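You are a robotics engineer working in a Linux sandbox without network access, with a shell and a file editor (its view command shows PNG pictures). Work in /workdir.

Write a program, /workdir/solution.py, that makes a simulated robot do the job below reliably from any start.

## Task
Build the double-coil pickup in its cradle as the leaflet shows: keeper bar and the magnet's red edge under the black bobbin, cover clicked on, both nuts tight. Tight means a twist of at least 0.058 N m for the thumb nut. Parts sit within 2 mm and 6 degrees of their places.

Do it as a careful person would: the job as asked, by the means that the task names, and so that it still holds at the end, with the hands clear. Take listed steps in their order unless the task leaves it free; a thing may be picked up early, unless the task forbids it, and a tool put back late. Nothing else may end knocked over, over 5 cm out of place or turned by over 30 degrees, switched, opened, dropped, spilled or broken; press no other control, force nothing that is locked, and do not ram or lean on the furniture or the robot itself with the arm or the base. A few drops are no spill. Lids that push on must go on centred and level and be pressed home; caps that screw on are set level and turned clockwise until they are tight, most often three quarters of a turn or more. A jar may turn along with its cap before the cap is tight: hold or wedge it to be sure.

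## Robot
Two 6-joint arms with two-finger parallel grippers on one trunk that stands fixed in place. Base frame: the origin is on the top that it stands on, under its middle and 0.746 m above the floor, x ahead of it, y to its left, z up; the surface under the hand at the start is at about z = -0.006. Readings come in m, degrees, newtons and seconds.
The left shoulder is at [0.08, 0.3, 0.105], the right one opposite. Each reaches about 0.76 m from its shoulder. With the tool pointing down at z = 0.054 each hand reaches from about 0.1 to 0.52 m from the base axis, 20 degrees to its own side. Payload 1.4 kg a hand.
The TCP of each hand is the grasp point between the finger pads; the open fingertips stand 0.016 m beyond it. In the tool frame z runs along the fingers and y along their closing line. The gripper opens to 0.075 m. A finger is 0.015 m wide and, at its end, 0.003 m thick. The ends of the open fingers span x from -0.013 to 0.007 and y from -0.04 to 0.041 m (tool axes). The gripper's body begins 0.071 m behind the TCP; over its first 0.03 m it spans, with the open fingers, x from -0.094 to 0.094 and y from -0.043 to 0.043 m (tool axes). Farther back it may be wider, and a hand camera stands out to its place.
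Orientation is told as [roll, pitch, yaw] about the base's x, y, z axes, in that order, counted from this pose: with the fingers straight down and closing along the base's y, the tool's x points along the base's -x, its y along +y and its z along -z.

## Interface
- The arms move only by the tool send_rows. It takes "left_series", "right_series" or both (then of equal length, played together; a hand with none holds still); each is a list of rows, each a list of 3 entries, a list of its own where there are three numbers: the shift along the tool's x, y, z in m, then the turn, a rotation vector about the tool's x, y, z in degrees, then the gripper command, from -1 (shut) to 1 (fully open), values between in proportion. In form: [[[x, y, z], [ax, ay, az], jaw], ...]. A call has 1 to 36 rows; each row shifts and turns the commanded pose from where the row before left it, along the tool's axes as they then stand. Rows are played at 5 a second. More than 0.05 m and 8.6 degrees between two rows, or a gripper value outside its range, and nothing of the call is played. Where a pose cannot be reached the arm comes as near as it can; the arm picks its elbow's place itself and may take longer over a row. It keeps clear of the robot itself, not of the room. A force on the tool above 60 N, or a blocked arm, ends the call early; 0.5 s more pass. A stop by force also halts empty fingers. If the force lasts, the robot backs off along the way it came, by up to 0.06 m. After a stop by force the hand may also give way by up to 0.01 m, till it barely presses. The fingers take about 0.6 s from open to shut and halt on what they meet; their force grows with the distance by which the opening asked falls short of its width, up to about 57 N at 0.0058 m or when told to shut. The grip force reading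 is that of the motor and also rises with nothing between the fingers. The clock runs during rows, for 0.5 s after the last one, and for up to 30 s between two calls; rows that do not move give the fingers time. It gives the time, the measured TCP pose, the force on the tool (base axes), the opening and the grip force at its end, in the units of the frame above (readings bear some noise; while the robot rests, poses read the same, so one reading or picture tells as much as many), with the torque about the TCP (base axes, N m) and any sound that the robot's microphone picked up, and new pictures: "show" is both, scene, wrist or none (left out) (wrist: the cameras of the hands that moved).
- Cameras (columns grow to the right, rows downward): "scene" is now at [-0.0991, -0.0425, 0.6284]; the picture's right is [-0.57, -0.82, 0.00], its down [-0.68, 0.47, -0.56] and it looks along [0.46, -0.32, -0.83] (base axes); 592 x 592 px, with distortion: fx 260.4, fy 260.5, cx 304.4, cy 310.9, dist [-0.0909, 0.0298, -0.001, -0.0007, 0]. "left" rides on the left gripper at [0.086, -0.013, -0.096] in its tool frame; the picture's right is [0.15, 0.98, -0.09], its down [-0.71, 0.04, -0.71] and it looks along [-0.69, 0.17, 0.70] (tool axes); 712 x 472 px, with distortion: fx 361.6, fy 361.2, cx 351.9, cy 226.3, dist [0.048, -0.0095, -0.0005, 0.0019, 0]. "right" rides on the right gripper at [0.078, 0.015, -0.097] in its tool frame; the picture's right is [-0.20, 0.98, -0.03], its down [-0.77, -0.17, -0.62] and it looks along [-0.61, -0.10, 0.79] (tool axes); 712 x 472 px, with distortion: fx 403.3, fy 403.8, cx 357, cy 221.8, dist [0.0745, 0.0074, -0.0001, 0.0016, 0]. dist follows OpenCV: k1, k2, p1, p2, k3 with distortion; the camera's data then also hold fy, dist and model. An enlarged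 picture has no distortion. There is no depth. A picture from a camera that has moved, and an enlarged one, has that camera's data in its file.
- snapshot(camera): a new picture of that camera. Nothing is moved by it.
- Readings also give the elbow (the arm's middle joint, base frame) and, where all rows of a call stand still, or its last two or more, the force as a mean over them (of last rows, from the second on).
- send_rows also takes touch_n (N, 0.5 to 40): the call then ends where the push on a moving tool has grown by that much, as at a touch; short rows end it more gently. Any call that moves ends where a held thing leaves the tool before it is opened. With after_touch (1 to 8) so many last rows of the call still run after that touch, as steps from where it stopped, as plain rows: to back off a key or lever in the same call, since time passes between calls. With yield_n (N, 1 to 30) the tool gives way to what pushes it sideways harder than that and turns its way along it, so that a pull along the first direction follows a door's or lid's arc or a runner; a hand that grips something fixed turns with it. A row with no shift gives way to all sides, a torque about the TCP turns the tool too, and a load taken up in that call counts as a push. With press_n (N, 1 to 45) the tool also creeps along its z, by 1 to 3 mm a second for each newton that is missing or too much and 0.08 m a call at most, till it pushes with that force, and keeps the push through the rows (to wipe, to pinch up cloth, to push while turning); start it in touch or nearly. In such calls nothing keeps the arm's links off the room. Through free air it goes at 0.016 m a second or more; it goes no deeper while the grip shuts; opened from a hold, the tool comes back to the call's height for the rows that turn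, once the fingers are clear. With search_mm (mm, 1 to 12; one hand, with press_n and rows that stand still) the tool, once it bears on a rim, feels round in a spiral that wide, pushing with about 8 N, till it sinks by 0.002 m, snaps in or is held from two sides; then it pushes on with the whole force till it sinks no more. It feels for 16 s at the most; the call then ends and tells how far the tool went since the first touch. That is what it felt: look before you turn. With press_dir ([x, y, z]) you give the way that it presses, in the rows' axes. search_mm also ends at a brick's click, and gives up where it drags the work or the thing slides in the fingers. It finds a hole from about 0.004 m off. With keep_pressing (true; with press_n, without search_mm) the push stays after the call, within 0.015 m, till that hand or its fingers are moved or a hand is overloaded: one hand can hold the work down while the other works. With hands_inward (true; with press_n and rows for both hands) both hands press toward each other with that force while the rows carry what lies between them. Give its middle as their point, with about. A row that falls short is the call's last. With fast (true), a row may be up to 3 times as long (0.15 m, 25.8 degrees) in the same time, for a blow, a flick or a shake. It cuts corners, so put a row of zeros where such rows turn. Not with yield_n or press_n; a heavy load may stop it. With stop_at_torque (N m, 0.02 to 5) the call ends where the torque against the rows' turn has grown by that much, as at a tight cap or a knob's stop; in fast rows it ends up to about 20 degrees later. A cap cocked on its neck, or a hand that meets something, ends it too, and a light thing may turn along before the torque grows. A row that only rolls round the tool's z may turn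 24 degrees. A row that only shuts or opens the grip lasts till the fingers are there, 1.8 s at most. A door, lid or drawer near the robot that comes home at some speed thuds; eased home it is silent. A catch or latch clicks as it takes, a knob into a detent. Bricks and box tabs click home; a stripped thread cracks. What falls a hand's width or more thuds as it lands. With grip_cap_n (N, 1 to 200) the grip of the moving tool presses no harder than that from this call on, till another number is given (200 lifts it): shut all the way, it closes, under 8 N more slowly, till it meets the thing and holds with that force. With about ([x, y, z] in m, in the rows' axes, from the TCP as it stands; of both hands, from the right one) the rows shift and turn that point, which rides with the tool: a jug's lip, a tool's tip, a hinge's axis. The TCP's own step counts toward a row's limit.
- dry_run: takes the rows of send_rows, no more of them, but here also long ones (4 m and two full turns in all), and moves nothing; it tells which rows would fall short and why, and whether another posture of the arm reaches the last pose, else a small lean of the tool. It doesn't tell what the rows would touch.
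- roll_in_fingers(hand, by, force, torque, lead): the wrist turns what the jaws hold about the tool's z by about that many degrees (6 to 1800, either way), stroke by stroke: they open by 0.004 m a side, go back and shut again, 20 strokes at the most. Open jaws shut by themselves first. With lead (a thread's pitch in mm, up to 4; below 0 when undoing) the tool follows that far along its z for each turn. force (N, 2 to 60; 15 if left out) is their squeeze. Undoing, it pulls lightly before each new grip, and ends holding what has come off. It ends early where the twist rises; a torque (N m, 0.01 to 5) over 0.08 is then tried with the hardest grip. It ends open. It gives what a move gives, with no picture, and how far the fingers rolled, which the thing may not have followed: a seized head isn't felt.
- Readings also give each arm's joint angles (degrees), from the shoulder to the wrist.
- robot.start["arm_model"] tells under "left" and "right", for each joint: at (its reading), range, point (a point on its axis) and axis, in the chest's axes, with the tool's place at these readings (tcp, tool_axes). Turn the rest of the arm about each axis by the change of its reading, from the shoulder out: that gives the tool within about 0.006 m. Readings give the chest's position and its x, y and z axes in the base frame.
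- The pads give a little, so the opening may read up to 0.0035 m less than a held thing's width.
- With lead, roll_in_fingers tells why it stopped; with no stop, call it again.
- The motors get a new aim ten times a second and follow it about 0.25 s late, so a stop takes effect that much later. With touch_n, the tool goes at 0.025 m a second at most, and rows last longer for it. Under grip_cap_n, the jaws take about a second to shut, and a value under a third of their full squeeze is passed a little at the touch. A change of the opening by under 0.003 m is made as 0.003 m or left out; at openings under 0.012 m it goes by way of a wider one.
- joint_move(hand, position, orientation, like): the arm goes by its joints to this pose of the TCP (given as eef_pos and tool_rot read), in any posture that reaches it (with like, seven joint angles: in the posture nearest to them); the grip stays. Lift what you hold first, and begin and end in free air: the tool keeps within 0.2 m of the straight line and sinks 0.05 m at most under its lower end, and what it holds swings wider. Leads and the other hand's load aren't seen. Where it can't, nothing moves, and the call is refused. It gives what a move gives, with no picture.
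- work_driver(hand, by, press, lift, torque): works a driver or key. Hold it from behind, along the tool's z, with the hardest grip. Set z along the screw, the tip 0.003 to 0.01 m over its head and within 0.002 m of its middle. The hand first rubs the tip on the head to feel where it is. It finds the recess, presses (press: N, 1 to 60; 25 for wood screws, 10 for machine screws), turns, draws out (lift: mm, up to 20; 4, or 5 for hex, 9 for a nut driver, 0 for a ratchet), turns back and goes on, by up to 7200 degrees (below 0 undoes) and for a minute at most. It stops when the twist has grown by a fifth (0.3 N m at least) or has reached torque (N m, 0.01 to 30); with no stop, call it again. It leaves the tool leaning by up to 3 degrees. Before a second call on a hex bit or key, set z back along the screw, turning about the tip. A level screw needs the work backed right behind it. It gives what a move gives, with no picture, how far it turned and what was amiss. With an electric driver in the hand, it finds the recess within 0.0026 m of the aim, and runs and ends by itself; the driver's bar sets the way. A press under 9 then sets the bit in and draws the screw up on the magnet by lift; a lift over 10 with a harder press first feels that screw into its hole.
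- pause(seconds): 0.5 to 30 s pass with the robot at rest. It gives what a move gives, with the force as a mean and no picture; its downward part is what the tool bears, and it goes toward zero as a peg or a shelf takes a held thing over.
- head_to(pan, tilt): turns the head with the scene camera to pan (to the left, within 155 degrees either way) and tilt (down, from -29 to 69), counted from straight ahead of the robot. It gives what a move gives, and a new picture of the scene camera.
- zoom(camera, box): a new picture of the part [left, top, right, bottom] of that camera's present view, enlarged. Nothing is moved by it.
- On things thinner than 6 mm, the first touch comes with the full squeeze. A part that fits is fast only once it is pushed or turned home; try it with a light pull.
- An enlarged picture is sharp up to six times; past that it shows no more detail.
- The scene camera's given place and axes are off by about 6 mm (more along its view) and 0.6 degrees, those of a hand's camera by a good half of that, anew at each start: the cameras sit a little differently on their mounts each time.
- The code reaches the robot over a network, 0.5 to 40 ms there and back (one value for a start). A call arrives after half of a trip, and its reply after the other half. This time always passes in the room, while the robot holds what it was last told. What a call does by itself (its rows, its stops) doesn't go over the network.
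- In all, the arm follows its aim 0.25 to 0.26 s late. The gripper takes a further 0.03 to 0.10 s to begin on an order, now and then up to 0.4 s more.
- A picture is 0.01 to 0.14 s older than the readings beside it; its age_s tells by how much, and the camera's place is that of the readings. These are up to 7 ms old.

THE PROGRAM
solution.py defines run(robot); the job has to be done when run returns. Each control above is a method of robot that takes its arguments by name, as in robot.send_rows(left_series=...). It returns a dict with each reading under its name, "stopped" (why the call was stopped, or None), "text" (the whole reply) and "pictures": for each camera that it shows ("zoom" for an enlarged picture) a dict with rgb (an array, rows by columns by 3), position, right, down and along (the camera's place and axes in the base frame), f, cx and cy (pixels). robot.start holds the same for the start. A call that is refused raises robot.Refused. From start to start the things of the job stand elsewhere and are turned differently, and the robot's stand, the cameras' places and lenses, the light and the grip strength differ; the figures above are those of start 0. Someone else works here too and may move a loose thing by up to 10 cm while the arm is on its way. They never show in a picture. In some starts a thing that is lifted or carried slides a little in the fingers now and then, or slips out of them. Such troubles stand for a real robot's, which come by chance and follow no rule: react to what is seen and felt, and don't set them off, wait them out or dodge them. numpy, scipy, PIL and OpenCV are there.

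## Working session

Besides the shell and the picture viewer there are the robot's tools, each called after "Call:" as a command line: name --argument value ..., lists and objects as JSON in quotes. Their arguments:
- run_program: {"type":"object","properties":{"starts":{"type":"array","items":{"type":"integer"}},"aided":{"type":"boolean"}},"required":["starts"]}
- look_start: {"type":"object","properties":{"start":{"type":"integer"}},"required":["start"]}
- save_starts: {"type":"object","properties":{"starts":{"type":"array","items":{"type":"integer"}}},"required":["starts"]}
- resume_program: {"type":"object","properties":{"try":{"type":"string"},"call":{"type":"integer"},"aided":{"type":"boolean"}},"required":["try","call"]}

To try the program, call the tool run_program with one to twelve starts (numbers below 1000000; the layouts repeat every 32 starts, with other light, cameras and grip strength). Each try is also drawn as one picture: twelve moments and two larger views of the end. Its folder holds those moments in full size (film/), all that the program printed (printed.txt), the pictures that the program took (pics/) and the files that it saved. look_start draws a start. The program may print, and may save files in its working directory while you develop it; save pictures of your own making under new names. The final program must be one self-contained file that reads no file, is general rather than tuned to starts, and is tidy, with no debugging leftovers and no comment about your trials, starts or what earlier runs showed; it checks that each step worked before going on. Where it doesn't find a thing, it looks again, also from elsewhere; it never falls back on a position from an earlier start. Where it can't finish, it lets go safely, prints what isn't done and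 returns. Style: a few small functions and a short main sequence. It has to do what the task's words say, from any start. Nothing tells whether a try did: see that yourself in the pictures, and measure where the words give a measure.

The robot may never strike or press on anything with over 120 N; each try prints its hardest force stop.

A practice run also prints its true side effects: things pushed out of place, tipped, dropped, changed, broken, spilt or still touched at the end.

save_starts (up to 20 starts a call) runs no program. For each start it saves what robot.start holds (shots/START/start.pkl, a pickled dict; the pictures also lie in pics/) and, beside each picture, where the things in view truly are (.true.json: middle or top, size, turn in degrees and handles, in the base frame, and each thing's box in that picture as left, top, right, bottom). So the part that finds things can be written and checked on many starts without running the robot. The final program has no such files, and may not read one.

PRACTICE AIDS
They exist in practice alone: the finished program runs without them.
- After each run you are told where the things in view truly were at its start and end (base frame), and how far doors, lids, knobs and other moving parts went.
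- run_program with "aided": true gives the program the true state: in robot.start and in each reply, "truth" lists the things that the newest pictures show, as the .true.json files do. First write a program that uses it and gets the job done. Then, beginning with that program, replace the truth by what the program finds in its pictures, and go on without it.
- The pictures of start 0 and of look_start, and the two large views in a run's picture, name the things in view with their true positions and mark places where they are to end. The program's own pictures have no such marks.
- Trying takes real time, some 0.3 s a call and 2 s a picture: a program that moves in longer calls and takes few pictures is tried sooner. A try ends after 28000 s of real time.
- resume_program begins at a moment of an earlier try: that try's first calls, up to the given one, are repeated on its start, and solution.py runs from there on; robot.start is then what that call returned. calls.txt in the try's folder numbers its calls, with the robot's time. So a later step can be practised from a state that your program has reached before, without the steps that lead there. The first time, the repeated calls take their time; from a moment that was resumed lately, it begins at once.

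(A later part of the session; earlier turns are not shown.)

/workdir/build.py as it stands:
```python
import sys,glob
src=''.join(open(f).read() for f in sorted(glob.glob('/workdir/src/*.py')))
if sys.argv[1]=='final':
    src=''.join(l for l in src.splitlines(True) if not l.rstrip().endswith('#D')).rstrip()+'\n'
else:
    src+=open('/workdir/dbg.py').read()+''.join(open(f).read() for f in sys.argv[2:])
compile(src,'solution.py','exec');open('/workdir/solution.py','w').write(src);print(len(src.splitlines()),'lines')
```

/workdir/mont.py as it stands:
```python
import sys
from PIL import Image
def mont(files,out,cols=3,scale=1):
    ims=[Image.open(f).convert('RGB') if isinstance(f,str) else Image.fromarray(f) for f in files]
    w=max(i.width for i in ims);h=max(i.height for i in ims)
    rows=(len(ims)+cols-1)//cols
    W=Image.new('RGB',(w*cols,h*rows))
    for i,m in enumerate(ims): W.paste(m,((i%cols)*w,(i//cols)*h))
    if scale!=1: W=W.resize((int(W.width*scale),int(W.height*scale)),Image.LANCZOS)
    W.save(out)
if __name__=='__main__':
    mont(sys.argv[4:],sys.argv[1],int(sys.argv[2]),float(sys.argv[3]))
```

```bash
cd /workdir; for s in 23 9; do ./L $s 'stroke|\] nut' 150 | cut -d' ' -f4- | paste - - | cut -c1-210;  ./L $s 'TEXT send|spent' | tail -3; ./L $s heard; done
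```

```text
False -99.35 0.09 [-1.3, -0.1, 1.2] [0.6 -0. 31.1] 21.1	20 [(0.042, -43.0), (0.017, -100.0)]
False -99.74 -0.03 [0.1, 0.5, 1.4] [-1.2 -0.2 25.4] 20.3	20 [(0.041, 120.0), (0.017, -100.0)]
False -99.74 0.03 [0.4, 0.3, 1.5] [0. -0.6 24.8] 19.7	20 [(0.041, -81.0), (0.017, -99.0)]
False -100.37 0.03 [1.1, 0.3, 1.1] [-1.6 -0.7 26.] 20.2	20 [(0.041, 83.0), (0.017, -99.0)]
False -100.47 0.06 [3.2, -0.8, 2.1] [-1.5 -0.8 25.8] 19.2	20 [(0.041, -117.0), (0.017, -99.0)]
False -99.86 0.04 [1.3, -1.1, 4.4] [-0.7 -0.9 25.7] 20.8	20 [(0.04, 47.0), (0.017, -99.0)]
False -100.02 0.05 [1.4, 0.3, 3.0] [-1. -0.5 23.8] 20.0	20 [(0.04, -153.0), (0.017, -100.0)]
False -100.16 0.01 [1.3, 0.2, 2.5] [-0.9 -0.2 25.3] 20.7	20 [(0.04, 11.0), (0.017, -100.0)]
False -100.41 0.08 [4.2, -1.7, 3.7] [-1. -0.2 24.8] 19.1	20 [(0.039, 170.0), (0.017, -100.0)]
False -100.18 0.0 [2.1, 0.8, 0.0] [-0.8 -0.7 24.3] 20.7	20 [(0.039, -25.0), (0.017, -99.0)]
False -100.67 0.1 [3.3, -1.5, 4.2] [-1.6 -0.4 25.3] 20.5	20 [(0.039, 133.0), (0.017, -100.0)]
False -100.34 0.05 [1.5, 0.3, 2.2] [-0.9 -1.1 24.6] 20.3	20 [(0.039, -61.0), (0.017, -99.0)]
False -99.95 0.03 [1.5, -0.5, 3.5] [-0.5 -0.1 24.6] 18.7	20 [(0.038, 112.0), (0.017, -100.0)]
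False -100.6 0.04 [2.1, 0.1, 2.3] [-1.4 -1.3 22.1] 19.6	20 [(0.038, -24.0), (0.017, -99.0)]
False -100.74 0.1 [2.8, -1.3, 1.2] [-2.1 -0.7 23.3] 17.9	20 [(0.038, -24.0), (0.017, -100.0)]
False -100.78 0.08 [2.1, -0.2, 1.0] [-2.2 -1. 22.] 19.2	20 [(0.038, -59.0), (0.017, -99.0)]
False -20.59 0.04 [2.3, 0.2, 3.4] [-0.6 -0.4 24.9] 18.4	20 [(0.038, -60.0), (0.017, -100.0)]
False -20.8 0.06 [1.2, 0.5, 1.6] [-1.2 -0.9 24.6] 17.5	20 [(0.038, -60.0), (0.017, -100.0)]
False -20.74 0.02 [0.9, 0.0, 4.8] [-0.9 -1.1 25.6] 18.9	30 [(0.038, -60.0), (0.017, -100.0)]
False -20.54 -0.01 [2.0, -0.5, 4.7] [-0.8 -0.3 24.5] 30.0	30 [(0.038, -60.0), (0.017, -100.0)]
False -20.37 0.06 [1.0, 0.4, 3.8] [-0.4 -0.9 24.5] 30.7	45 [(0.038, -60.0), (0.017, -100.0)]
False -20.53 -0.02 [-3.6, 0.4, 3.0] [-0.6 -1.1 26.] 43.4	57 [(0.038, -60.0), (0.017, -99.0)]
False -20.65 0.05 [5.0, 1.0, 6.8] [-0.1 -0.3 25.7] 52.0	20 [(0.038, -61.0), (0.017, -100.0)]
[385 543s] spent {'send_rows': 714.5727214813232, 'head_to': 1.1734182834625244, 'zoom': 31.16009497642517, 'snapshot': 1.7583951950073242} 759.44
False -99.16 0.03 [1.1, -0.8, 2.5] [0.9 0.5 29.4] 22.6	20 [(0.045, 176.0), (0.021, -99.0)]
False -99.14 0.07 [1.4, -0.4, -0.3] [-0.1 0.3 26.2] 21.4	20 [(0.045, -24.0), (0.021, -99.0)]
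False -98.95 0.01 [1.0, -0.1, 1.7] [0.2 0.4 26.5] 18.8	20 [(0.045, 137.0), (0.021, -99.0)]
False -99.32 0.06 [0.1, -0.6, 0.9] [-0. 0.1 27.9] 22.3	20 [(0.045, -62.0), (0.021, -99.0)]
False -99.27 0.05 [1.3, 0.6, 1.6] [-0.2 0.2 26.1] 19.1	20 [(0.044, 98.0), (0.021, -99.0)]
False -99.46 0.05 [1.3, 0.2, 0.9] [-0.1 -0.1 26.] 20.6	20 [(0.044, -99.0), (0.021, -99.0)]
False -99.55 0.05 [1.6, -0.9, 2.1] [-0.1 -0.1 26.9] 19.6	20 [(0.044, 61.0), (0.021, -99.0)]
False -99.23 0.05 [1.4, -0.1, 1.6] [0.4 -0.3 25.8] 20.8	20 [(0.044, -136.0), (0.021, -99.0)]
False -99.64 0.05 [0.6, -1.5, 1.5] [-0.1 -0.1 26.] 19.4	20 [(0.043, 23.0), (0.021, -99.0)]
True -36.91 -0.06 [-2.8, 0.0, 0.7] [0.7 0.5 26.1] 19.5	20 [(0.043, -102.0), (0.021, -99.0)]
True 68.55 -0.05 [2.0, -0.1, 0.7] [0.3 1.4 26.7] 18.7	20 [(0.043, -104.0), (0.021, -99.0)]
True 67.79 -0.1 [2.7, 0.9, 0.1] [-0.4 1.5 26.4] 20.1	20 [(0.043, -105.0), (0.021, -99.0)]
False -18.61 0.14 [2.3, 0.3, 1.1] [0.2 0.8 26.2] 19.8	20 [(0.043, -106.0), (0.021, -100.0)]
False -18.56 0.09 [-0.9, -0.5, 0.8] [0.2 0.2 26.9] 19.3	20 [(0.043, -107.0), (0.021, -100.0)]
False -19.07 0.15 [3.8, -1.1, 1.9] [-0.7 0.5 27.] 19.4	30 [(0.043, -108.0), (0.021, -100.0)]
False -18.34 0.23 [-3.1, -1.4, 0.5] [-0.1 -0.1 27.2] 26.4	30 [(0.043, -114.0), (0.021, -100.0)]
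False -18.31 0.14 [2.0, -0.6, 0.8] [0.2 0.7 26.5] 27.8	45 [(0.043, -118.0), (0.021, -100.0)]
False -17.94 0.23 [0.6, -0.8, -0.2] [-0. -0.5 27.8] 45.3	57 [(0.043, -151.0), (0.021, -100.0)]
False -18.53 0.14 [0.2, -0.3, 0.2] [-0.1 0.1 27.5] 54.6	20 [(0.043, -169.0), (0.021, -100.0)]
[289 384s] TEXT send_rows stopped in row 3 (right hand): the torque grew by the amount asked; the commanded pose is now the measured one
[295 391s] TEXT send_rows stopped in row 3 (right hand): the torque grew by the amount asked; the commanded pose is now the measured one
[350 471s] spent {'send_rows': 733.4309737682343, 'head_to': 1.26949143409729, 'zoom': 29.42893099784851, 'snapshot': 1.8226609230041504} 775.83
```

```bash
cd /workdir && wc -l src/*.py e.py dbg.py dev.py build.py
```

```text
   71 src/a_geometry.py
  136 src/b_shapes.py
   56 src/b_things.py
  165 src/c_vision.py
  181 src/d_arm.py
  207 src/f_job.py
   33 e.py
   59 dbg.py
   56 dev.py
    7 build.py
  971 total
```

```bash
cd /workdir && cat src/a_geometry.py src/b_shapes.py src/b_things.py
```

```text
"""Builds the double-coil pickup in its cradle. Lengths are in mm, angles in degrees.

Every thing is known by a model of its edges. Fitting the models to the pictures tells where the
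parts lie, how they sit in the fingers and where the hand truly is over the cradle.
"""
import cv2
import numpy as np
from scipy.optimize import least_squares
from scipy.spatial import ConvexHull
from scipy.spatial.transform import Rotation


# ---------------------------------------------------------------- poses

def pose(place=(0, 0, 0), axes=np.eye(3)):
    T = np.eye(4)
    T[:3, :3], T[:3, 3] = axes, place
    return T


def shift(x=0.0, y=0.0, z=0.0):
    return pose((x, y, z))


def turn(x=0.0, y=0.0, z=0.0):
    return pose(axes=cv2.Rodrigues(np.radians([x, y, z]))[0])


def offset(six):
    """The pose made of a shift and a rotation vector."""
    return shift(*six[:3]) @ turn(*six[3:])


def six_of(T):
    return np.r_[T[:3, 3], Rotation.from_matrix(T[:3, :3]).as_rotvec(degrees=True)]


def inv(T):
    return pose(-T[:3, :3].T @ T[:3, 3], T[:3, :3].T)


def carry(T, points):
    return np.asarray(points) @ T[:3, :3].T + T[:3, 3]


def gap(A, B):
    """Shift and turn that lead from pose A to pose B, in the axes that both are given in."""
    return np.r_[B[:3, 3] - A[:3, 3], six_of(B @ inv(A))[3:]]


def moved(T, six):
    """Pose T shifted, and turned about its own origin, in the axes that it is given in."""
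    return pose(T[:3, 3] + six[:3], turn(*six[3:])[:3, :3] @ T[:3, :3])


def norm(v):
    return np.linalg.norm(v, axis=-1)


def wrap(angle, period=360):
    return (angle + period / 2) % period - period / 2


def yaw_of(T):
    return np.degrees(np.arctan2(T[1, 0], T[0, 0]))


def tilt_of(T):
    return np.degrees(np.arccos(np.clip(T[2, 2], -1, 1)))


# ---------------------------------------------------------------- edge models

class Prism:
    """An upright prism over a rectangle with round corners; without height, a mark on a face."""

    def __init__(self, length, width, radius, low, high, x=0.0, y=0.0, rims=(0, 1), bevel=0.0):
        self.low, self.high, self.rims, self.bevel = low, high, rims, bevel
        self.middle, self.radius = np.array([x, y]), radius
        self.core = np.array([length / 2 - radius, width / 2 - radius])
        angles = np.radians(np.add.outer([0, 90, 180, 270], np.linspace(0.01, 89.99, 9))).ravel()
        self.outward = np.c_[np.cos(angles), np.sin(angles)]
        self.outline = self.middle + np.sign(self.outward) * self.core + radius * self.outward

    def rim(self, top, spacing):
        """Rows of point, direction, the two adjoining faces' normals and the bevel along one rim."""
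        loop = np.vstack([self.outline, self.outline[:1]])
        normals = np.vstack([self.outward, self.outward[:1]])
        run = np.r_[0, np.cumsum(norm(np.diff(loop, axis=0)))]
        count = max(10, int(run[-1] / spacing))
        at = (np.arange(count) + 0.5) * run[-1] / count
        x, y, nx, ny = (np.interp(at, run, column) for column in np.c_[loop, normals].T)
        zero, z, up = 0 * x, self.high if top else self.low, 1 if top else -1
        side = float(self.high > self.low)
        return np.c_[x, y, zero + z, -ny, nx, zero, zero, zero, zero + up, nx * side, ny * side, zero,
                     zero + self.bevel]

    def flanks(self, eye, spacing):
        """Rows of point and direction along the two upright lines that bound it for an eye."""
        toward, rays = self.middle - eye[:2], self.outline - eye[:2]
        bearing = np.arctan2(rays @ [-toward[1], toward[0]], rays @ toward)
        count = int((self.high - self.low) / spacing) if np.ptp(bearing) < 3 else 0
        heights = self.low + (np.arange(count) + 0.5) * (self.high - self.low) / max(count, 1)
        ends = self.outline[[bearing.argmin(), bearing.argmax()]]
        return np.array([[*xy, z, 0, 0, 1] for xy in ends for z in heights]).reshape(-1, 6)

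    def planes(self):
        angles = np.radians(np.arange(0, 360, 22.5 if self.radius > 1 else 90))
        n = np.c_[np.cos(angles), np.sin(angles)]
        sides = np.c_[n, 0 * angles, n @ self.middle + np.abs(n) @ self.core + self.radius]
        return np.vstack([sides, [0, 0, 1, self.high], [0, 0, -1, -self.low]])


def rod(diameter, low, high, x=0.0, y=0.0, **details):
    return Prism(diameter, diameter, diameter / 2, low, high, x, y, **details)


def spot(diameter, z, x=0.0, y=0.0, top=1):
    return rod(diameter, z, z, x, y, rims=(top,))


def hidden_by(planes, points, eye, margin):
    """Which points a convex body, grown by a margin, hides from an eye."""
    outside = points @ planes[:, :3].T - planes[:, 3] - margin
    rate = (eye - points) @ planes[:, :3].T + 1e-12
    cross = -outside / rate
    enter = np.where(rate < 0, cross, 0).max(axis=1)
    leave = np.where(rate > 0, cross, 1).min(axis=1)
    return np.maximum(enter, 0) < np.minimum(leave, 1)


class Shape:
    """Prisms and marks that make up one thing. All things of the job share one measured scale."""

    scale = 1.0

    def __init__(self, prisms, spacing=1.5):
        self.spacing = spacing
        self.solids = [p for p in prisms if p.high > p.low]
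        self.bodies = [p.planes() for p in self.solids]
        self.rims = np.vstack([p.rim(top, spacing) for p in prisms for top in p.rims])

    def hides(self, points, eye, margin):
        return np.any([hidden_by(body, points / self.scale, eye / self.scale, margin) for body in self.bodies], axis=0)

    def edges(self, eye):
        """Points and directions of the edges that an eye sees, all in the thing's own frame."""
        rays = eye / self.scale - self.rims[:, :3]
        face, side, bevel = self.rims[:, 6:9], self.rims[:, 9:12], self.rims[:, 12:]
        on_face, on_side = (np.sum(rays * n, 1, keepdims=True) for n in (face, side))
        crest = np.where((on_face > 0) & (on_side > 0), face + side, np.abs(on_side) * face + np.abs(on_face) * side)
        inset = bevel * (crest / (norm(crest)[:, None] + 1e-9) - face - side)
        rims = np.c_[self.rims[:, :6], inset][np.maximum(on_face, on_side)[:, 0] > 0]
        flanks = np.vstack([p.flanks(eye / self.scale, self.spacing * 0.6) for p in self.solids])
        rows = np.vstack([rims, np.c_[flanks, 0 * flanks[:, :3]]])
        rows = rows[~self.hides(rows[:, :3] * self.scale, eye, -0.25)]
        return (rows[:, :3] + rows[:, 6:]) * self.scale, rows[:, 3:6]


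class Group:
    """Several things, each with its pose, seen as one."""

    def __init__(self, members):
        self.members = members

    def hides(self, points, eye, margin):
        return np.any([shape.hides(carry(inv(T), points), carry(inv(T), eye), margin) for shape, T in self.members], 0)

    def edges(self, eye):
        rows = []
        for shape, T in self.members:
            points, directions = shape.edges(carry(inv(T), eye))
            rows.append(np.c_[carry(T, points), directions @ T[:3, :3].T])
        rows = np.vstack(rows)
        return np.hsplit(rows[~self.hides(rows[:, :3], eye, -0.25)], 2)


class Fingers:
    """The gripper in the hand's frame: origin between the fingertips, z up, x away from the camera."""

    SECTIONS = ((0, -6, 6, 2.8), (25, -6, 25, 7.2), (48, -6, 44, 16.5), (75, -8, 85, 28))
    UNSEEN_TIP = 1.45

    def __init__(self, opening):
        self.half = opening / 2
        rings = np.array([[(x, self.half + y, z + self.UNSEEN_TIP) for x in (front, back) for y in (0, thickness)]
                          for z, front, back, thickness in self.SECTIONS])
        chunks = [rings[i:i + 2].reshape(-1, 3) * [1, side, 1] for side in (-1, 1) for i in range(3)]
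        chunks.append(np.array([(x, y, z) for x in (-12, 95) for y in (-50, 50) for z in (87, 130)]))
        self.corners = np.vstack(chunks)
        self.bodies = [ConvexHull(chunk).equations * [1, 1, 1, -1] for chunk in chunks]

    def hides(self, points, eye, margin):
        return np.any([hidden_by(body, points, eye, margin) for body in self.bodies], axis=0)

    def edges(self, eye):
        outer = [((-6, 3.18, 2), (-6, 6.76, 22), 20), ((-6, 7.35, 26), (-6, 12.24, 38), 10),
                 ((-6, 0.6, 0), (-6, 2.2, 0), 5)]
        inner = [((-4, 0, 0), (3, 0, 0), 8), ((7.33, 0, 2), (22.8, 0, 22), 20)]
        rows = []
        for side in (-1, 1):
            for a, b, count in outer + (inner if side * eye[1] < self.half - 2 else []):
                a, b = (np.array([a, b]) + [0, self.half - 0.06, self.UNSEEN_TIP]) * [1, side, 1]
                rows.append(np.c_[np.linspace(a, b, count), np.tile((b - a) / norm(b - a), (count, 1))])
        return np.hsplit(np.vstack(rows), 2)


# ---------------------------------------------------------------- the things, at their nominal size

# The cradle's frame: origin on its top, x along it to the robot's right, y away from the robot.
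TABLE, BOARD, RESTS, FOOT, PLATE, PIN_TOP, SCREW_TOP = -24.0, -10.0, -3.0, 1.8, 8.8, 18.0, 29.2
PIN_X, PIN_Y, SCREW_X = 22.05, 9.33, 42.62
STANDS = [(240.5, y) for y in (-66, -22, 22, 66)]
BOTH = (-1, 1)

BASE_PRISMS = ([Prism(70.65, 39.98, 0.3, 7.3, PLATE, rims=(1,)), Prism(95, 12.7, 0.3, 0, FOOT, rims=(1,))]
               + [rod(3, FOOT, SCREW_TOP, a * SCREW_X, rims=(1,), bevel=0.6) for a in BOTH]
               + [rod(2.3, PLATE, PIN_TOP, a * PIN_X, b * PIN_Y, rims=(1,), bevel=0.6) for a in BOTH for b in BOTH]
               + [Prism(12.7, 6.8, 0.2, 0, 4.2, a * 43.7, b * 10.5, rims=()) for a in BOTH for b in BOTH])
CRADLE_PRISMS = BASE_PRISMS + [Prism(124.5, 64.4, 2, -9, 0, bevel=1.15)]
BASE, CRADLE = Shape(BASE_PRISMS, 1), Shape(CRADLE_PRISMS)
WORK_BOARD = Shape([Prism(560, 200, 8, TABLE, BOARD, bevel=1.5)] + CRADLE_PRISMS, 4)

BAR = Shape([Prism(62, 5.5, 0.6, 0, 3.2, bevel=0.3)] + [spot(3.35, 3.2, a * PIN_X) for a in BOTH], 0.8)
MAGNET = Shape([Prism(60, 12.05, 0.2, 0, 3.2), Prism(60, 3.1, 0.01, 3.2, 3.2, y=4.48, rims=(1,))], 1)
BOBBIN = Shape(
    [Prism(67.4, 17.8, 8.89, 0, 1.3), Prism(67.4, 17.8, 8.89, 9.7, 11), Prism(65.5, 16, 7.9, 1, 10, rims=())]
    + [spot(3.25, 11 * top, a * PIN_X, top=top) for a in BOTH for top in (0, 1)]
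    + [spot(4.65, 11.45, 11 * k - 27.5) for k in range(6)], 1.2)
COVER = Shape([Prism(70.7, 40.05, 2.5, 0, 16.1, bevel=0.15)]
              + [Prism(62.05, 11.95, 5.96, 16.1, 16.1, y=a * 9.3, rims=(1,)) for a in BOTH])
RING = Shape([Prism(100, 50, 3.7, 0, 5, bevel=0.6), Prism(72.6, 42, 2.2, 5, 5, rims=(1,))]
             + [spot(4.25, 5, a * SCREW_X) for a in BOTH])
SLEEVE = Shape([rod(8, 0.4, 14.5), spot(7, 15), spot(3.85, 15), spot(7, 0, top=0), spot(3.85, 0, top=0)], 0.7)
NUT = Shape([rod(12.3, 4, 9.5, rims=(0,)), spot(11.8, 10), spot(3.7, 10), rod(8.5, 0, 4, rims=(0,)),
             spot(3.7, 0, top=0)], 0.7)


class Part:
    """A part, the height on it for the fingertips, its place, and three heights over the cradle:
    where it first meets its guides, where it ends, and how low the fingertips can go."""

    def __init__(self, name, shape, size, hold, at, heights):
        self.name, self.shape, self.size, self.hold, self.at = name, shape, np.array(size), hold, at
        self.entry, self.seat, self.floor = heights
        self.round = size[0] == size[1]


PARTS = [
    Part("keeper bar", BAR, (62, 5.5, 3.2), -1.2, (0, PIN_Y), (PIN_TOP, PLATE, PLATE + 0.6)),
    Part("maple spacer", BAR, (62, 5.5, 3.2), -1.2, (0, -PIN_Y), (PIN_TOP, PLATE, PLATE + 0.6)),
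    Part("magnet", MAGNET, (60, 12, 3.2), -0.3, (0, 0), (12, PLATE, 11.8)),
    Part("black bobbin", BOBBIN, (67.4, 17.8, 11), 3, (0, PIN_Y), (PIN_TOP, 12, 12.5)),
    Part("cream bobbin", BOBBIN, (67.4, 17.8, 11), 7.2, (0, -PIN_Y), (PIN_TOP, 12, 23.4)),
    Part("cover", COVER, (70.7, 40, 16.1), 6, (0, 0), (23.4, PLATE, PLATE)),
    Part("left sleeve", SLEEVE, (8, 8, 15), 7, (-SCREW_X, 0), (SCREW_TOP, FOOT, 27)),
    Part("right sleeve", SLEEVE, (8, 8, 15), 7, (SCREW_X, 0), (SCREW_TOP, FOOT, 27)),
    Part("mounting ring", RING, (100, 50, 5), -1.5, (0, 0), (SCREW_TOP, 16.8, PLATE)),
    Part("left nut", NUT, (12, 12, 10), 4.5, (-SCREW_X, 0), (SCREW_TOP, 21.8, 26)),
    Part("right nut", NUT, (12, 12, 10), 4.5, (SCREW_X, 0), (SCREW_TOP, 21.8, 26)),
]
```

```bash
cd /workdir && cat src/c_vision.py src/d_arm.py
```

```text
# ---------------------------------------------------------------- pictures

def sample(image, pixels):
    flat = np.asarray(pixels, np.float32).reshape(-1, 2)
    padded = np.zeros((-(-len(flat) // 1024) * 1024, 2), np.float32)
    padded[:len(flat)] = flat
    values = cv2.remap(image, padded.reshape(-1, 1024, 2), None, cv2.INTER_LINEAR)
    return values.reshape(len(padded), -1)[:len(flat)].reshape(*np.shape(pixels)[:-1], -1)


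class View:
    """A picture without distortion, its camera's pose, and what is known to stand in its way."""

    def __init__(self, picture):
        self.focal = np.array([picture["f"], picture.get("fy", picture["f"])])
        self.centre = np.array([picture["cx"], picture["cy"]])
        self.rgb = np.ascontiguousarray(picture["rgb"])
        self.size = np.array(self.rgb.shape[1::-1])
        if picture.get("dist") is not None:
            K = np.array([[self.focal[0], 0, self.centre[0]], [0, self.focal[1], self.centre[1]], [0, 0, 1]])
            maps = cv2.initUndistortRectifyMap(K, np.array(picture["dist"]), None, K, self.size, cv2.CV_32FC1)
            self.rgb = cv2.remap(self.rgb, *maps, cv2.INTER_CUBIC, borderMode=cv2.BORDER_REPLICATE)
        axes = Rotation.from_matrix(np.c_[picture["right"], picture["down"], picture["along"]]).as_matrix()
        self.camera = pose(np.array(picture["position"]) * 1000, axes)
        self.blockers = []
        self.lab = cv2.cvtColor(cv2.GaussianBlur(self.rgb.astype(np.float32) / 255, (0, 0), 0.7), cv2.COLOR_RGB2Lab)
        gx, gy = (cv2.Scharr(self.lab, -1, dx, 1 - dx) / 32 for dx in (1, 0))
        xx, xy, yy = (np.sum(a * b, axis=2) for a, b in ((gx, gx), (gx, gy), (gy, gy)))
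        floor = 1.2 ** 2 + 0.5 * cv2.GaussianBlur(xx + yy, (0, 0), 2)
        self.fields = {0: np.dstack([xx - yy, 2 * xy]) / (xx + yy + floor)[..., None]}

    def move(self, correction):
        self.camera = correction @ self.camera
        self.blockers = [(shape, correction @ T, margin) for shape, T, margin in self.blockers]

    def field(self, blur):
        """Edge strength as a vector at twice the angle of the edge's normal, spread by a blur."""
        if blur not in self.fields:
            self.fields[blur] = cv2.GaussianBlur(self.fields[0], (0, 0), blur) * np.float32(np.hypot(1, 0.7 * blur))
        return self.fields[blur]

    def project(self, points):
        seen = carry(inv(self.camera), points)
        return seen[..., :2] / np.maximum(seen[..., 2:], 1) * self.focal + self.centre

    def sees(self, points):
        pixels = self.project(points)
        free = np.all((pixels > 4) & (pixels < self.size - 5), axis=-1)
        for shape, T, margin in self.blockers:
            back = inv(T)
            free &= ~shape.hides(carry(back, points), carry(back, self.camera[:3, 3]), margin)
        return free

    def edges(self, shape, T):
        points, directions = shape.edges(carry(inv(T), self.camera[:3, 3]))
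        free = self.sees(carry(T, points))
        return points[free], directions[free]

    def trace(self, points, directions):
        """Pixels and unit normals of edges given in the camera's reference frame."""
        pixels = self.project(points)
        along = self.project(points + 0.1 * directions) - pixels
        return pixels, along[..., ::-1] * [-1, 1] / (norm(along)[..., None] + 1e-9)

    def match(self, points, directions, blur):
        """How well each edge point lies on a like edge of the picture, from -1 to 1."""
        pixels, n = self.trace(points, directions)
        field = sample(self.field(blur), pixels)
        return field[..., 0] * (n[..., 0] ** 2 - n[..., 1] ** 2) + field[..., 1] * 2 * n[..., 0] * n[..., 1]

    def crossings(self, pixels, normals, reach):
        """Where the picture's edges cross each normal: distances and strengths."""
        steps = np.arange(-reach - 1, reach + 1.01, 0.5)
        line = pixels[:, None] + steps[:, None] * normals[:, None]
        beside = normals[:, None, ::-1] * [-1, 1]
        colours = np.mean([sample(self.lab, line + k * beside) for k in (-1.2, 0, 1.2)], axis=0)
        slope = norm(colours[:, 2:] - colours[:, :-2])
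        before, here, after = slope[:, :-2], slope[:, 1:-1], slope[:, 2:]
        peak = (here > before) & (here >= after) & (here > 0.9)
        where = steps[2:-2] + 0.25 * (after - before) / np.maximum(2 * here - before - after, 1e-6)
        return np.where(peak, where, 99), np.where(peak, here, 0)


def explore(view, shape, T, spread, rounds=(6, 4, 3, 2, 1.5, 1), tries=400):
    """The best pose near T, found by drawing poses from a cloud that shrinks onto the best ones."""
    random = np.random.default_rng(0)
    mean, cover = np.zeros(6), np.diag(np.square(spread, dtype=float))
    for blur in rounds:
        points, directions = view.edges(shape, T @ offset(mean))
        if len(points) < 8:
            break
        few = random.permutation(len(points))[:160]
        draws = np.vstack([mean, random.multivariate_normal(mean, cover, tries)])
        axes = T[:3, :3] @ Rotation.from_rotvec(draws[:, 3:], degrees=True).as_matrix()
        axes = axes.transpose(0, 2, 1)
        score = view.match(points[few] @ axes + carry(T, draws[:, None, :3]), directions[few] @ axes, blur).mean(1)
        best = draws[np.argsort(0.002 * np.sum((draws / spread) ** 2, 1) - score)[:tries // 20]]
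        mean = best[:3].mean(0)
        cover = 0.1 * cover + (best - mean).T @ (best - mean) / len(best)
    return T @ offset(mean)


class Fit:
    """A pose with the share of the model's visible edges that the picture bears out."""

    def __init__(self, T, share=0.0, count=0, doubt=np.full(6, np.inf)):
        self.T, self.share, self.count, self.doubt = T, share, count, doubt


def refine(view, shape, T, spread, expected=None, reaches=(4, 3, 2, 2)):
    """Least squares on the distances to the picture's edges, held to the expected pose by a spread."""
    expected = T if expected is None else expected
    stiffness = np.diag(1 / np.square(spread, dtype=float))
    for reach in reaches:
        points, directions = view.edges(shape, T)
        if len(points) < 8:
            return Fit(T)
        pixels, normals = view.trace(carry(T, points), directions @ T[:3, :3].T)
        where, strength = view.crossings(pixels, normals, reach)
        J = np.stack([np.sum((view.project(carry(T @ offset(step), points)) - pixels) * normals, 1) / 0.01
                      for step in np.eye(6) * 0.01], axis=1)
        away, step, rows = six_of(inv(expected) @ T), np.zeros(6), np.arange(len(points))
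        for width in np.array([0.8, 0.5, 0.35, 0.3]) * reach:
            miss = where - (J @ step)[:, None]
            trust = strength / (strength + 3) / (1 + (miss / width) ** 2) ** 2
            pick = trust.argmax(1)
            weighted = J.T * trust[rows, pick]
            step = np.linalg.solve(weighted @ J + stiffness, weighted @ where[rows, pick] - stiffness @ away)
        T = T @ offset(step)
    near = np.abs(miss[rows, pick]) < 0.9
    alike = view.match(carry(T, points), directions @ T[:3, :3].T, 0) > 0.15
    return Fit(T, np.mean(near & alike), len(points), np.sqrt(np.diag(np.linalg.inv(weighted @ J + stiffness))))


def locate(view, shape, guess, spread):
    """Fit a model that is expected at a pose, give or take a spread of shifts and turns."""
    spread = np.array(spread, float)
    pixels = spread[:3].max() * view.focal[0] / norm(guess[:3, 3] - view.camera[:3, 3])
    rounds = [blur for blur in (16, 12, 8, 6, 4, 3, 2, 1.5, 1) if blur <= max(3, 0.5 * pixels)]
    return refine(view, shape, explore(view, shape, guess, spread, rounds), spread / 2, guess)


def along_sight(T, camera, height):
    """Pose T, slid along a camera's line of sight to a given height."""
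    ray = T[:3, 3] - camera[:3, 3]
    return shift(*ray * (height - T[2, 3]) / ray[2]) @ T


def frame(plain, camera, points, most):
    """The box of a camera's plain picture that holds the given points, enlarged `most` times at most."""
    size = np.array(plain["rgb"].shape[1::-1])
    seen = carry(inv(camera), points)
    rays = np.clip(seen[:, :2] / np.maximum(seen[:, 2:], 1), -1.3, 1.3)
    r2 = np.sum(rays ** 2, axis=1, keepdims=True)
    rays *= 1 + plain["dist"][0] * r2 + plain["dist"][1] * r2 ** 2
    pixels = np.clip(rays * plain["f"] + [plain["cx"], plain["cy"]], 0, size)
    half = size * np.clip(np.max(np.ptp(pixels, axis=0) / size), 1 / most, 1) / 2
    middle = np.clip((pixels.min(0) + pixels.max(0)) / 2, half, size - half)
    return [int(round(v)) for v in np.r_[middle - half, middle + half]]


def box(T, length, width, low=0.0, high=0.0):
    return carry(T, [(a * length / 2, b * width / 2, z) for a in BOTH for b in BOTH for z in (low, high)])


# ---------------------------------------------------------------- the arms

JOINTS = [0, 1, 3, 4, 5, 6]
TOOL_DOWN = np.diag([-1.0, 1.0, -1.0])
HAND_IN_TOOL = pose((1, 0, 16), TOOL_DOWN)
WIDE_OPEN = 75.0
TOUCH = 4.0


class Trouble(Exception):
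    """A step did not work."""


class Arm:
    """One arm. `read` is the hand's pose by the motors, `aim` the commanded one, `hand` the true one."""

    def __init__(self, robot, side):
        self.robot, self.side = robot, side
        model, chest = robot.start["arm_model"][side], np.array(robot.start["chest position"])
        self.rest, self.limits, self.axes = (np.array(model[key])[JOINTS] for key in ("at", "range", "axis"))
        self.axes /= norm(self.axes)[:, None]
        self.pivots = (np.array(model["point"])[JOINTS] + chest) * 1000
        axes = Rotation.from_matrix(np.transpose(model["tool_axes"])).as_matrix()
        self.home = pose((model["tcp"] + chest) * 1000, axes) @ HAND_IN_TOOL
        self.errors, self.trim = np.zeros(18), np.zeros(6)
        self.jaw = WIDE_OPEN
        self.note(robot.start)
        self.aim = self.read
        self.plain = robot.start["pictures"][side]
        self.camera = inv(self.read) @ View(self.plain).camera

    def note(self, reply):
        self.reply = reply
        axes = Rotation.from_euler("xyz", reply[self.side + "_tool_rot"], degrees=True).as_matrix() @ TOOL_DOWN
        self.read = pose(np.array(reply[self.side + "_eef_pos"]) * 1000, axes) @ HAND_IN_TOOL
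        self.angles = np.array(reply[self.side + "_joint angles"])[JOINTS]
        self.opening = reply[self.side + "_gripper_width"] * 1000
        self.push = reply[self.side + "_contact_force"][2]

    def chain(self, angles):
        """The hand's pose, and a point and the direction of each joint's axis."""
        T, pivots, axes = np.eye(4), [], []
        for pivot, axis, angle in zip(self.pivots, self.axes, angles - self.rest):
            pivots.append(carry(T, pivot))
            axes.append(T[:3, :3] @ axis)
            R = cv2.Rodrigues(axis * np.radians(angle))[0]
            T = T @ pose(pivot - R @ pivot, R)
        return T @ self.home, np.array(pivots), np.array(axes)

    def truly(self, read, angles, errors):
        """Where the hand is, given the joints' offsets and sag, the hand's seat and the stand's tilt."""
        T, pivots, axes = self.chain(angles)
        weight = np.sum(np.cross((3 * pivots[5] + T[:3, 3]) / 4 - pivots, [0, 0, -1]) * axes, axis=1) / 300
        bent = self.chain(angles + errors[:6] + np.r_[0, errors[6:10], 0] * weight)[0]
        stand = shift(*self.pivots[0]) @ turn(*errors[16:]) @ shift(*-self.pivots[0])
        return stand @ bent @ inv(T) @ read @ offset(errors[10:16])

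    @property
    def hand(self):
        return moved(self.truly(self.read, self.angles, self.errors), self.trim)

    def bearing(self, T):
        return np.degrees(np.arctan2(*(T[:2, 3] - self.pivots[0, :2])[::-1]))

    def distance(self, T):
        return norm(T[:2, 3] - self.pivots[0, :2])

    def posture(self, T, margin=2.0):
        """Joint readings at which the hand is truly at T, or None if that is out of reach."""
        swing = self.bearing(T) - self.bearing(self.home)
        roll = wrap(yaw_of(T) - yaw_of(self.home) - swing)
        angles = np.array([self.rest[0] + swing * self.axes[0, 2], 10, 105, 65, 90,
                           self.rest[5] + roll * np.sign(self.axes[5, 2])])
        goal = T
        for step in range(14):
            at, pivots, axes = self.chain(angles)
            if step in (4, 6):
                goal = T @ inv(moved(self.truly(at, angles, self.errors), self.trim)) @ at
            miss = gap(at, goal)
            if step > 6 and norm(miss) < 0.05:
                angles[5] = wrap(angles[5])
                inside = np.all((angles > self.limits[:, 0] + margin) & (angles < self.limits[:, 1] - margin))
                return angles if inside and angles[2] > 22 else None
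            J = np.r_[np.radians(np.cross(axes, at[:3, 3] - pivots)).T, axes.T]
            change = np.linalg.solve(J.T @ J + 1e-4 * np.eye(6), J.T @ miss)
            angles = angles + change * min(1, 25 / np.abs(change).max(initial=1e-9))
        return None

    def within_reach(self, T):
        """Pose T, with the fingers leaning outward as far as the arm needs."""
        a = np.radians(self.bearing(T))
        for lean in range(0, 61, 4):
            leaning = moved(T, np.array([0, 0, 0, np.sin(a), -np.cos(a), 0]) * lean)
            if self.posture(leaning) is not None:
                return leaning
        raise Trouble("a place is out of reach")

    def rows_to(self, aims, stride, swing):
        rows, at = [], self.aim @ inv(HAND_IN_TOOL)
        for aim in aims:
            start, way = at, gap(at, aim @ inv(HAND_IN_TOOL))
            count = int(max(norm(way[:3]) / stride, norm(way[3:]) / swing)) + 1
            for k in range(1, count + 1):
                step = six_of(inv(at) @ moved(start, way * k / count))
                rows.append([(step[:3] / 1000).tolist(), step[3:].tolist(), 2 * self.jaw / WIDE_OPEN - 1])
                at = at @ offset(step)
        return rows

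    def play(self, aims, stride=25.0, **options):
        rows = self.rows_to(aims, stride, 25.0 if options.get("fast") else 8.4)
        for first in range(0, len(rows), 36):
            self.note(self.robot.send_rows(**{self.side + "_series": rows[first:first + 36]}, **options))
            DBG.move(self, aims[-1])  #D
            if self.reply["stopped"]:
                self.aim = self.read
                raise Trouble(self.reply["stopped"])
        lag = gap(self.read, aims[-1])
        self.aim = self.read if "short" in self.reply["text"] or norm(lag[3:]) > 12 else aims[-1]

    def way_to(self, targets, pace):
        """Commanded poses through the targets: by the joints, but level between their heights."""
        aims, angles, height = [], self.angles, self.aim[2, 3]
        for target in targets:
            goal = self.posture(target, margin=0.5)
            if goal is None:
                raise Trouble("a place is out of reach")
            end, count = self.chain(goal)[0], int(np.abs(goal - angles).max() / pace) + 1
            for part in np.arange(1, count + 1) / count:
                aims.append(self.chain(angles + part * (goal - angles))[0])
                aims[-1][2, 3] = height + part * (end[2, 3] - height)
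            angles, height = goal, end[2, 3]
        return aims

    def go(self, *targets, stride=40.0, **options):
        aims = self.way_to(targets, 24.0 if options.get("fast") else 8.0)
        self.play(aims + aims[-1:], stride, **options)

    def nudge(self, six):
        self.play([moved(self.aim, np.array(six, float))] * 3, 4.0)

    def steer(self, target, rise):
        """One small step up or down, correcting the hand's place and turn toward the target."""
        miss = gap(self.hand, target)
        self.nudge(np.r_[0.7 * miss[:2], rise, 0.5 * miss[3:]])

    def settle(self, target, within=0.6, height=0.5):
        """Creep on against the joints' friction until the hand is at the target or stands on something."""
        for k in range(14):
            miss = gap(self.hand, target)
            rise = 0.0 if self.push > TOUCH and miss[2] < 0 else miss[2]
            if norm(miss[:2]) < within and abs(rise) < height and norm(miss[3:]) < within:
                break
            self.steer(target, 0.8 * rise)
        DBG.log('settle', k, miss[:3])  #D

    def sink(self, target, push=TOUCH, step=1.2):
        """Go down to the target in small steps. False if something holds the hand up before."""
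        for _ in range(60):
            left = self.hand[2, 3] - target[2, 3]
            if left < 0.3 or self.push > push:
                break
            self.steer(target, -min(step, left + 0.2))
        return left < 0.3

    def open_to(self, width):
        self.jaw = min(width, WIDE_OPEN)
        self.play([self.aim] * 2)

    def grip(self, force):
        self.jaw = 0.0
        self.play([self.aim] * 3, grip_cap_n=force)

    def look(self, points, most=3.5):
        """A picture by the hand's camera, enlarged onto the given points."""
        camera = self.hand @ self.camera
        view = View(self.robot.zoom(camera=self.side, box=frame(self.plain, camera, points, most))["pictures"]["zoom"])
        view.camera = camera
        view.blockers = [(Fingers(self.opening), self.hand, 0.8)]
        return view
```

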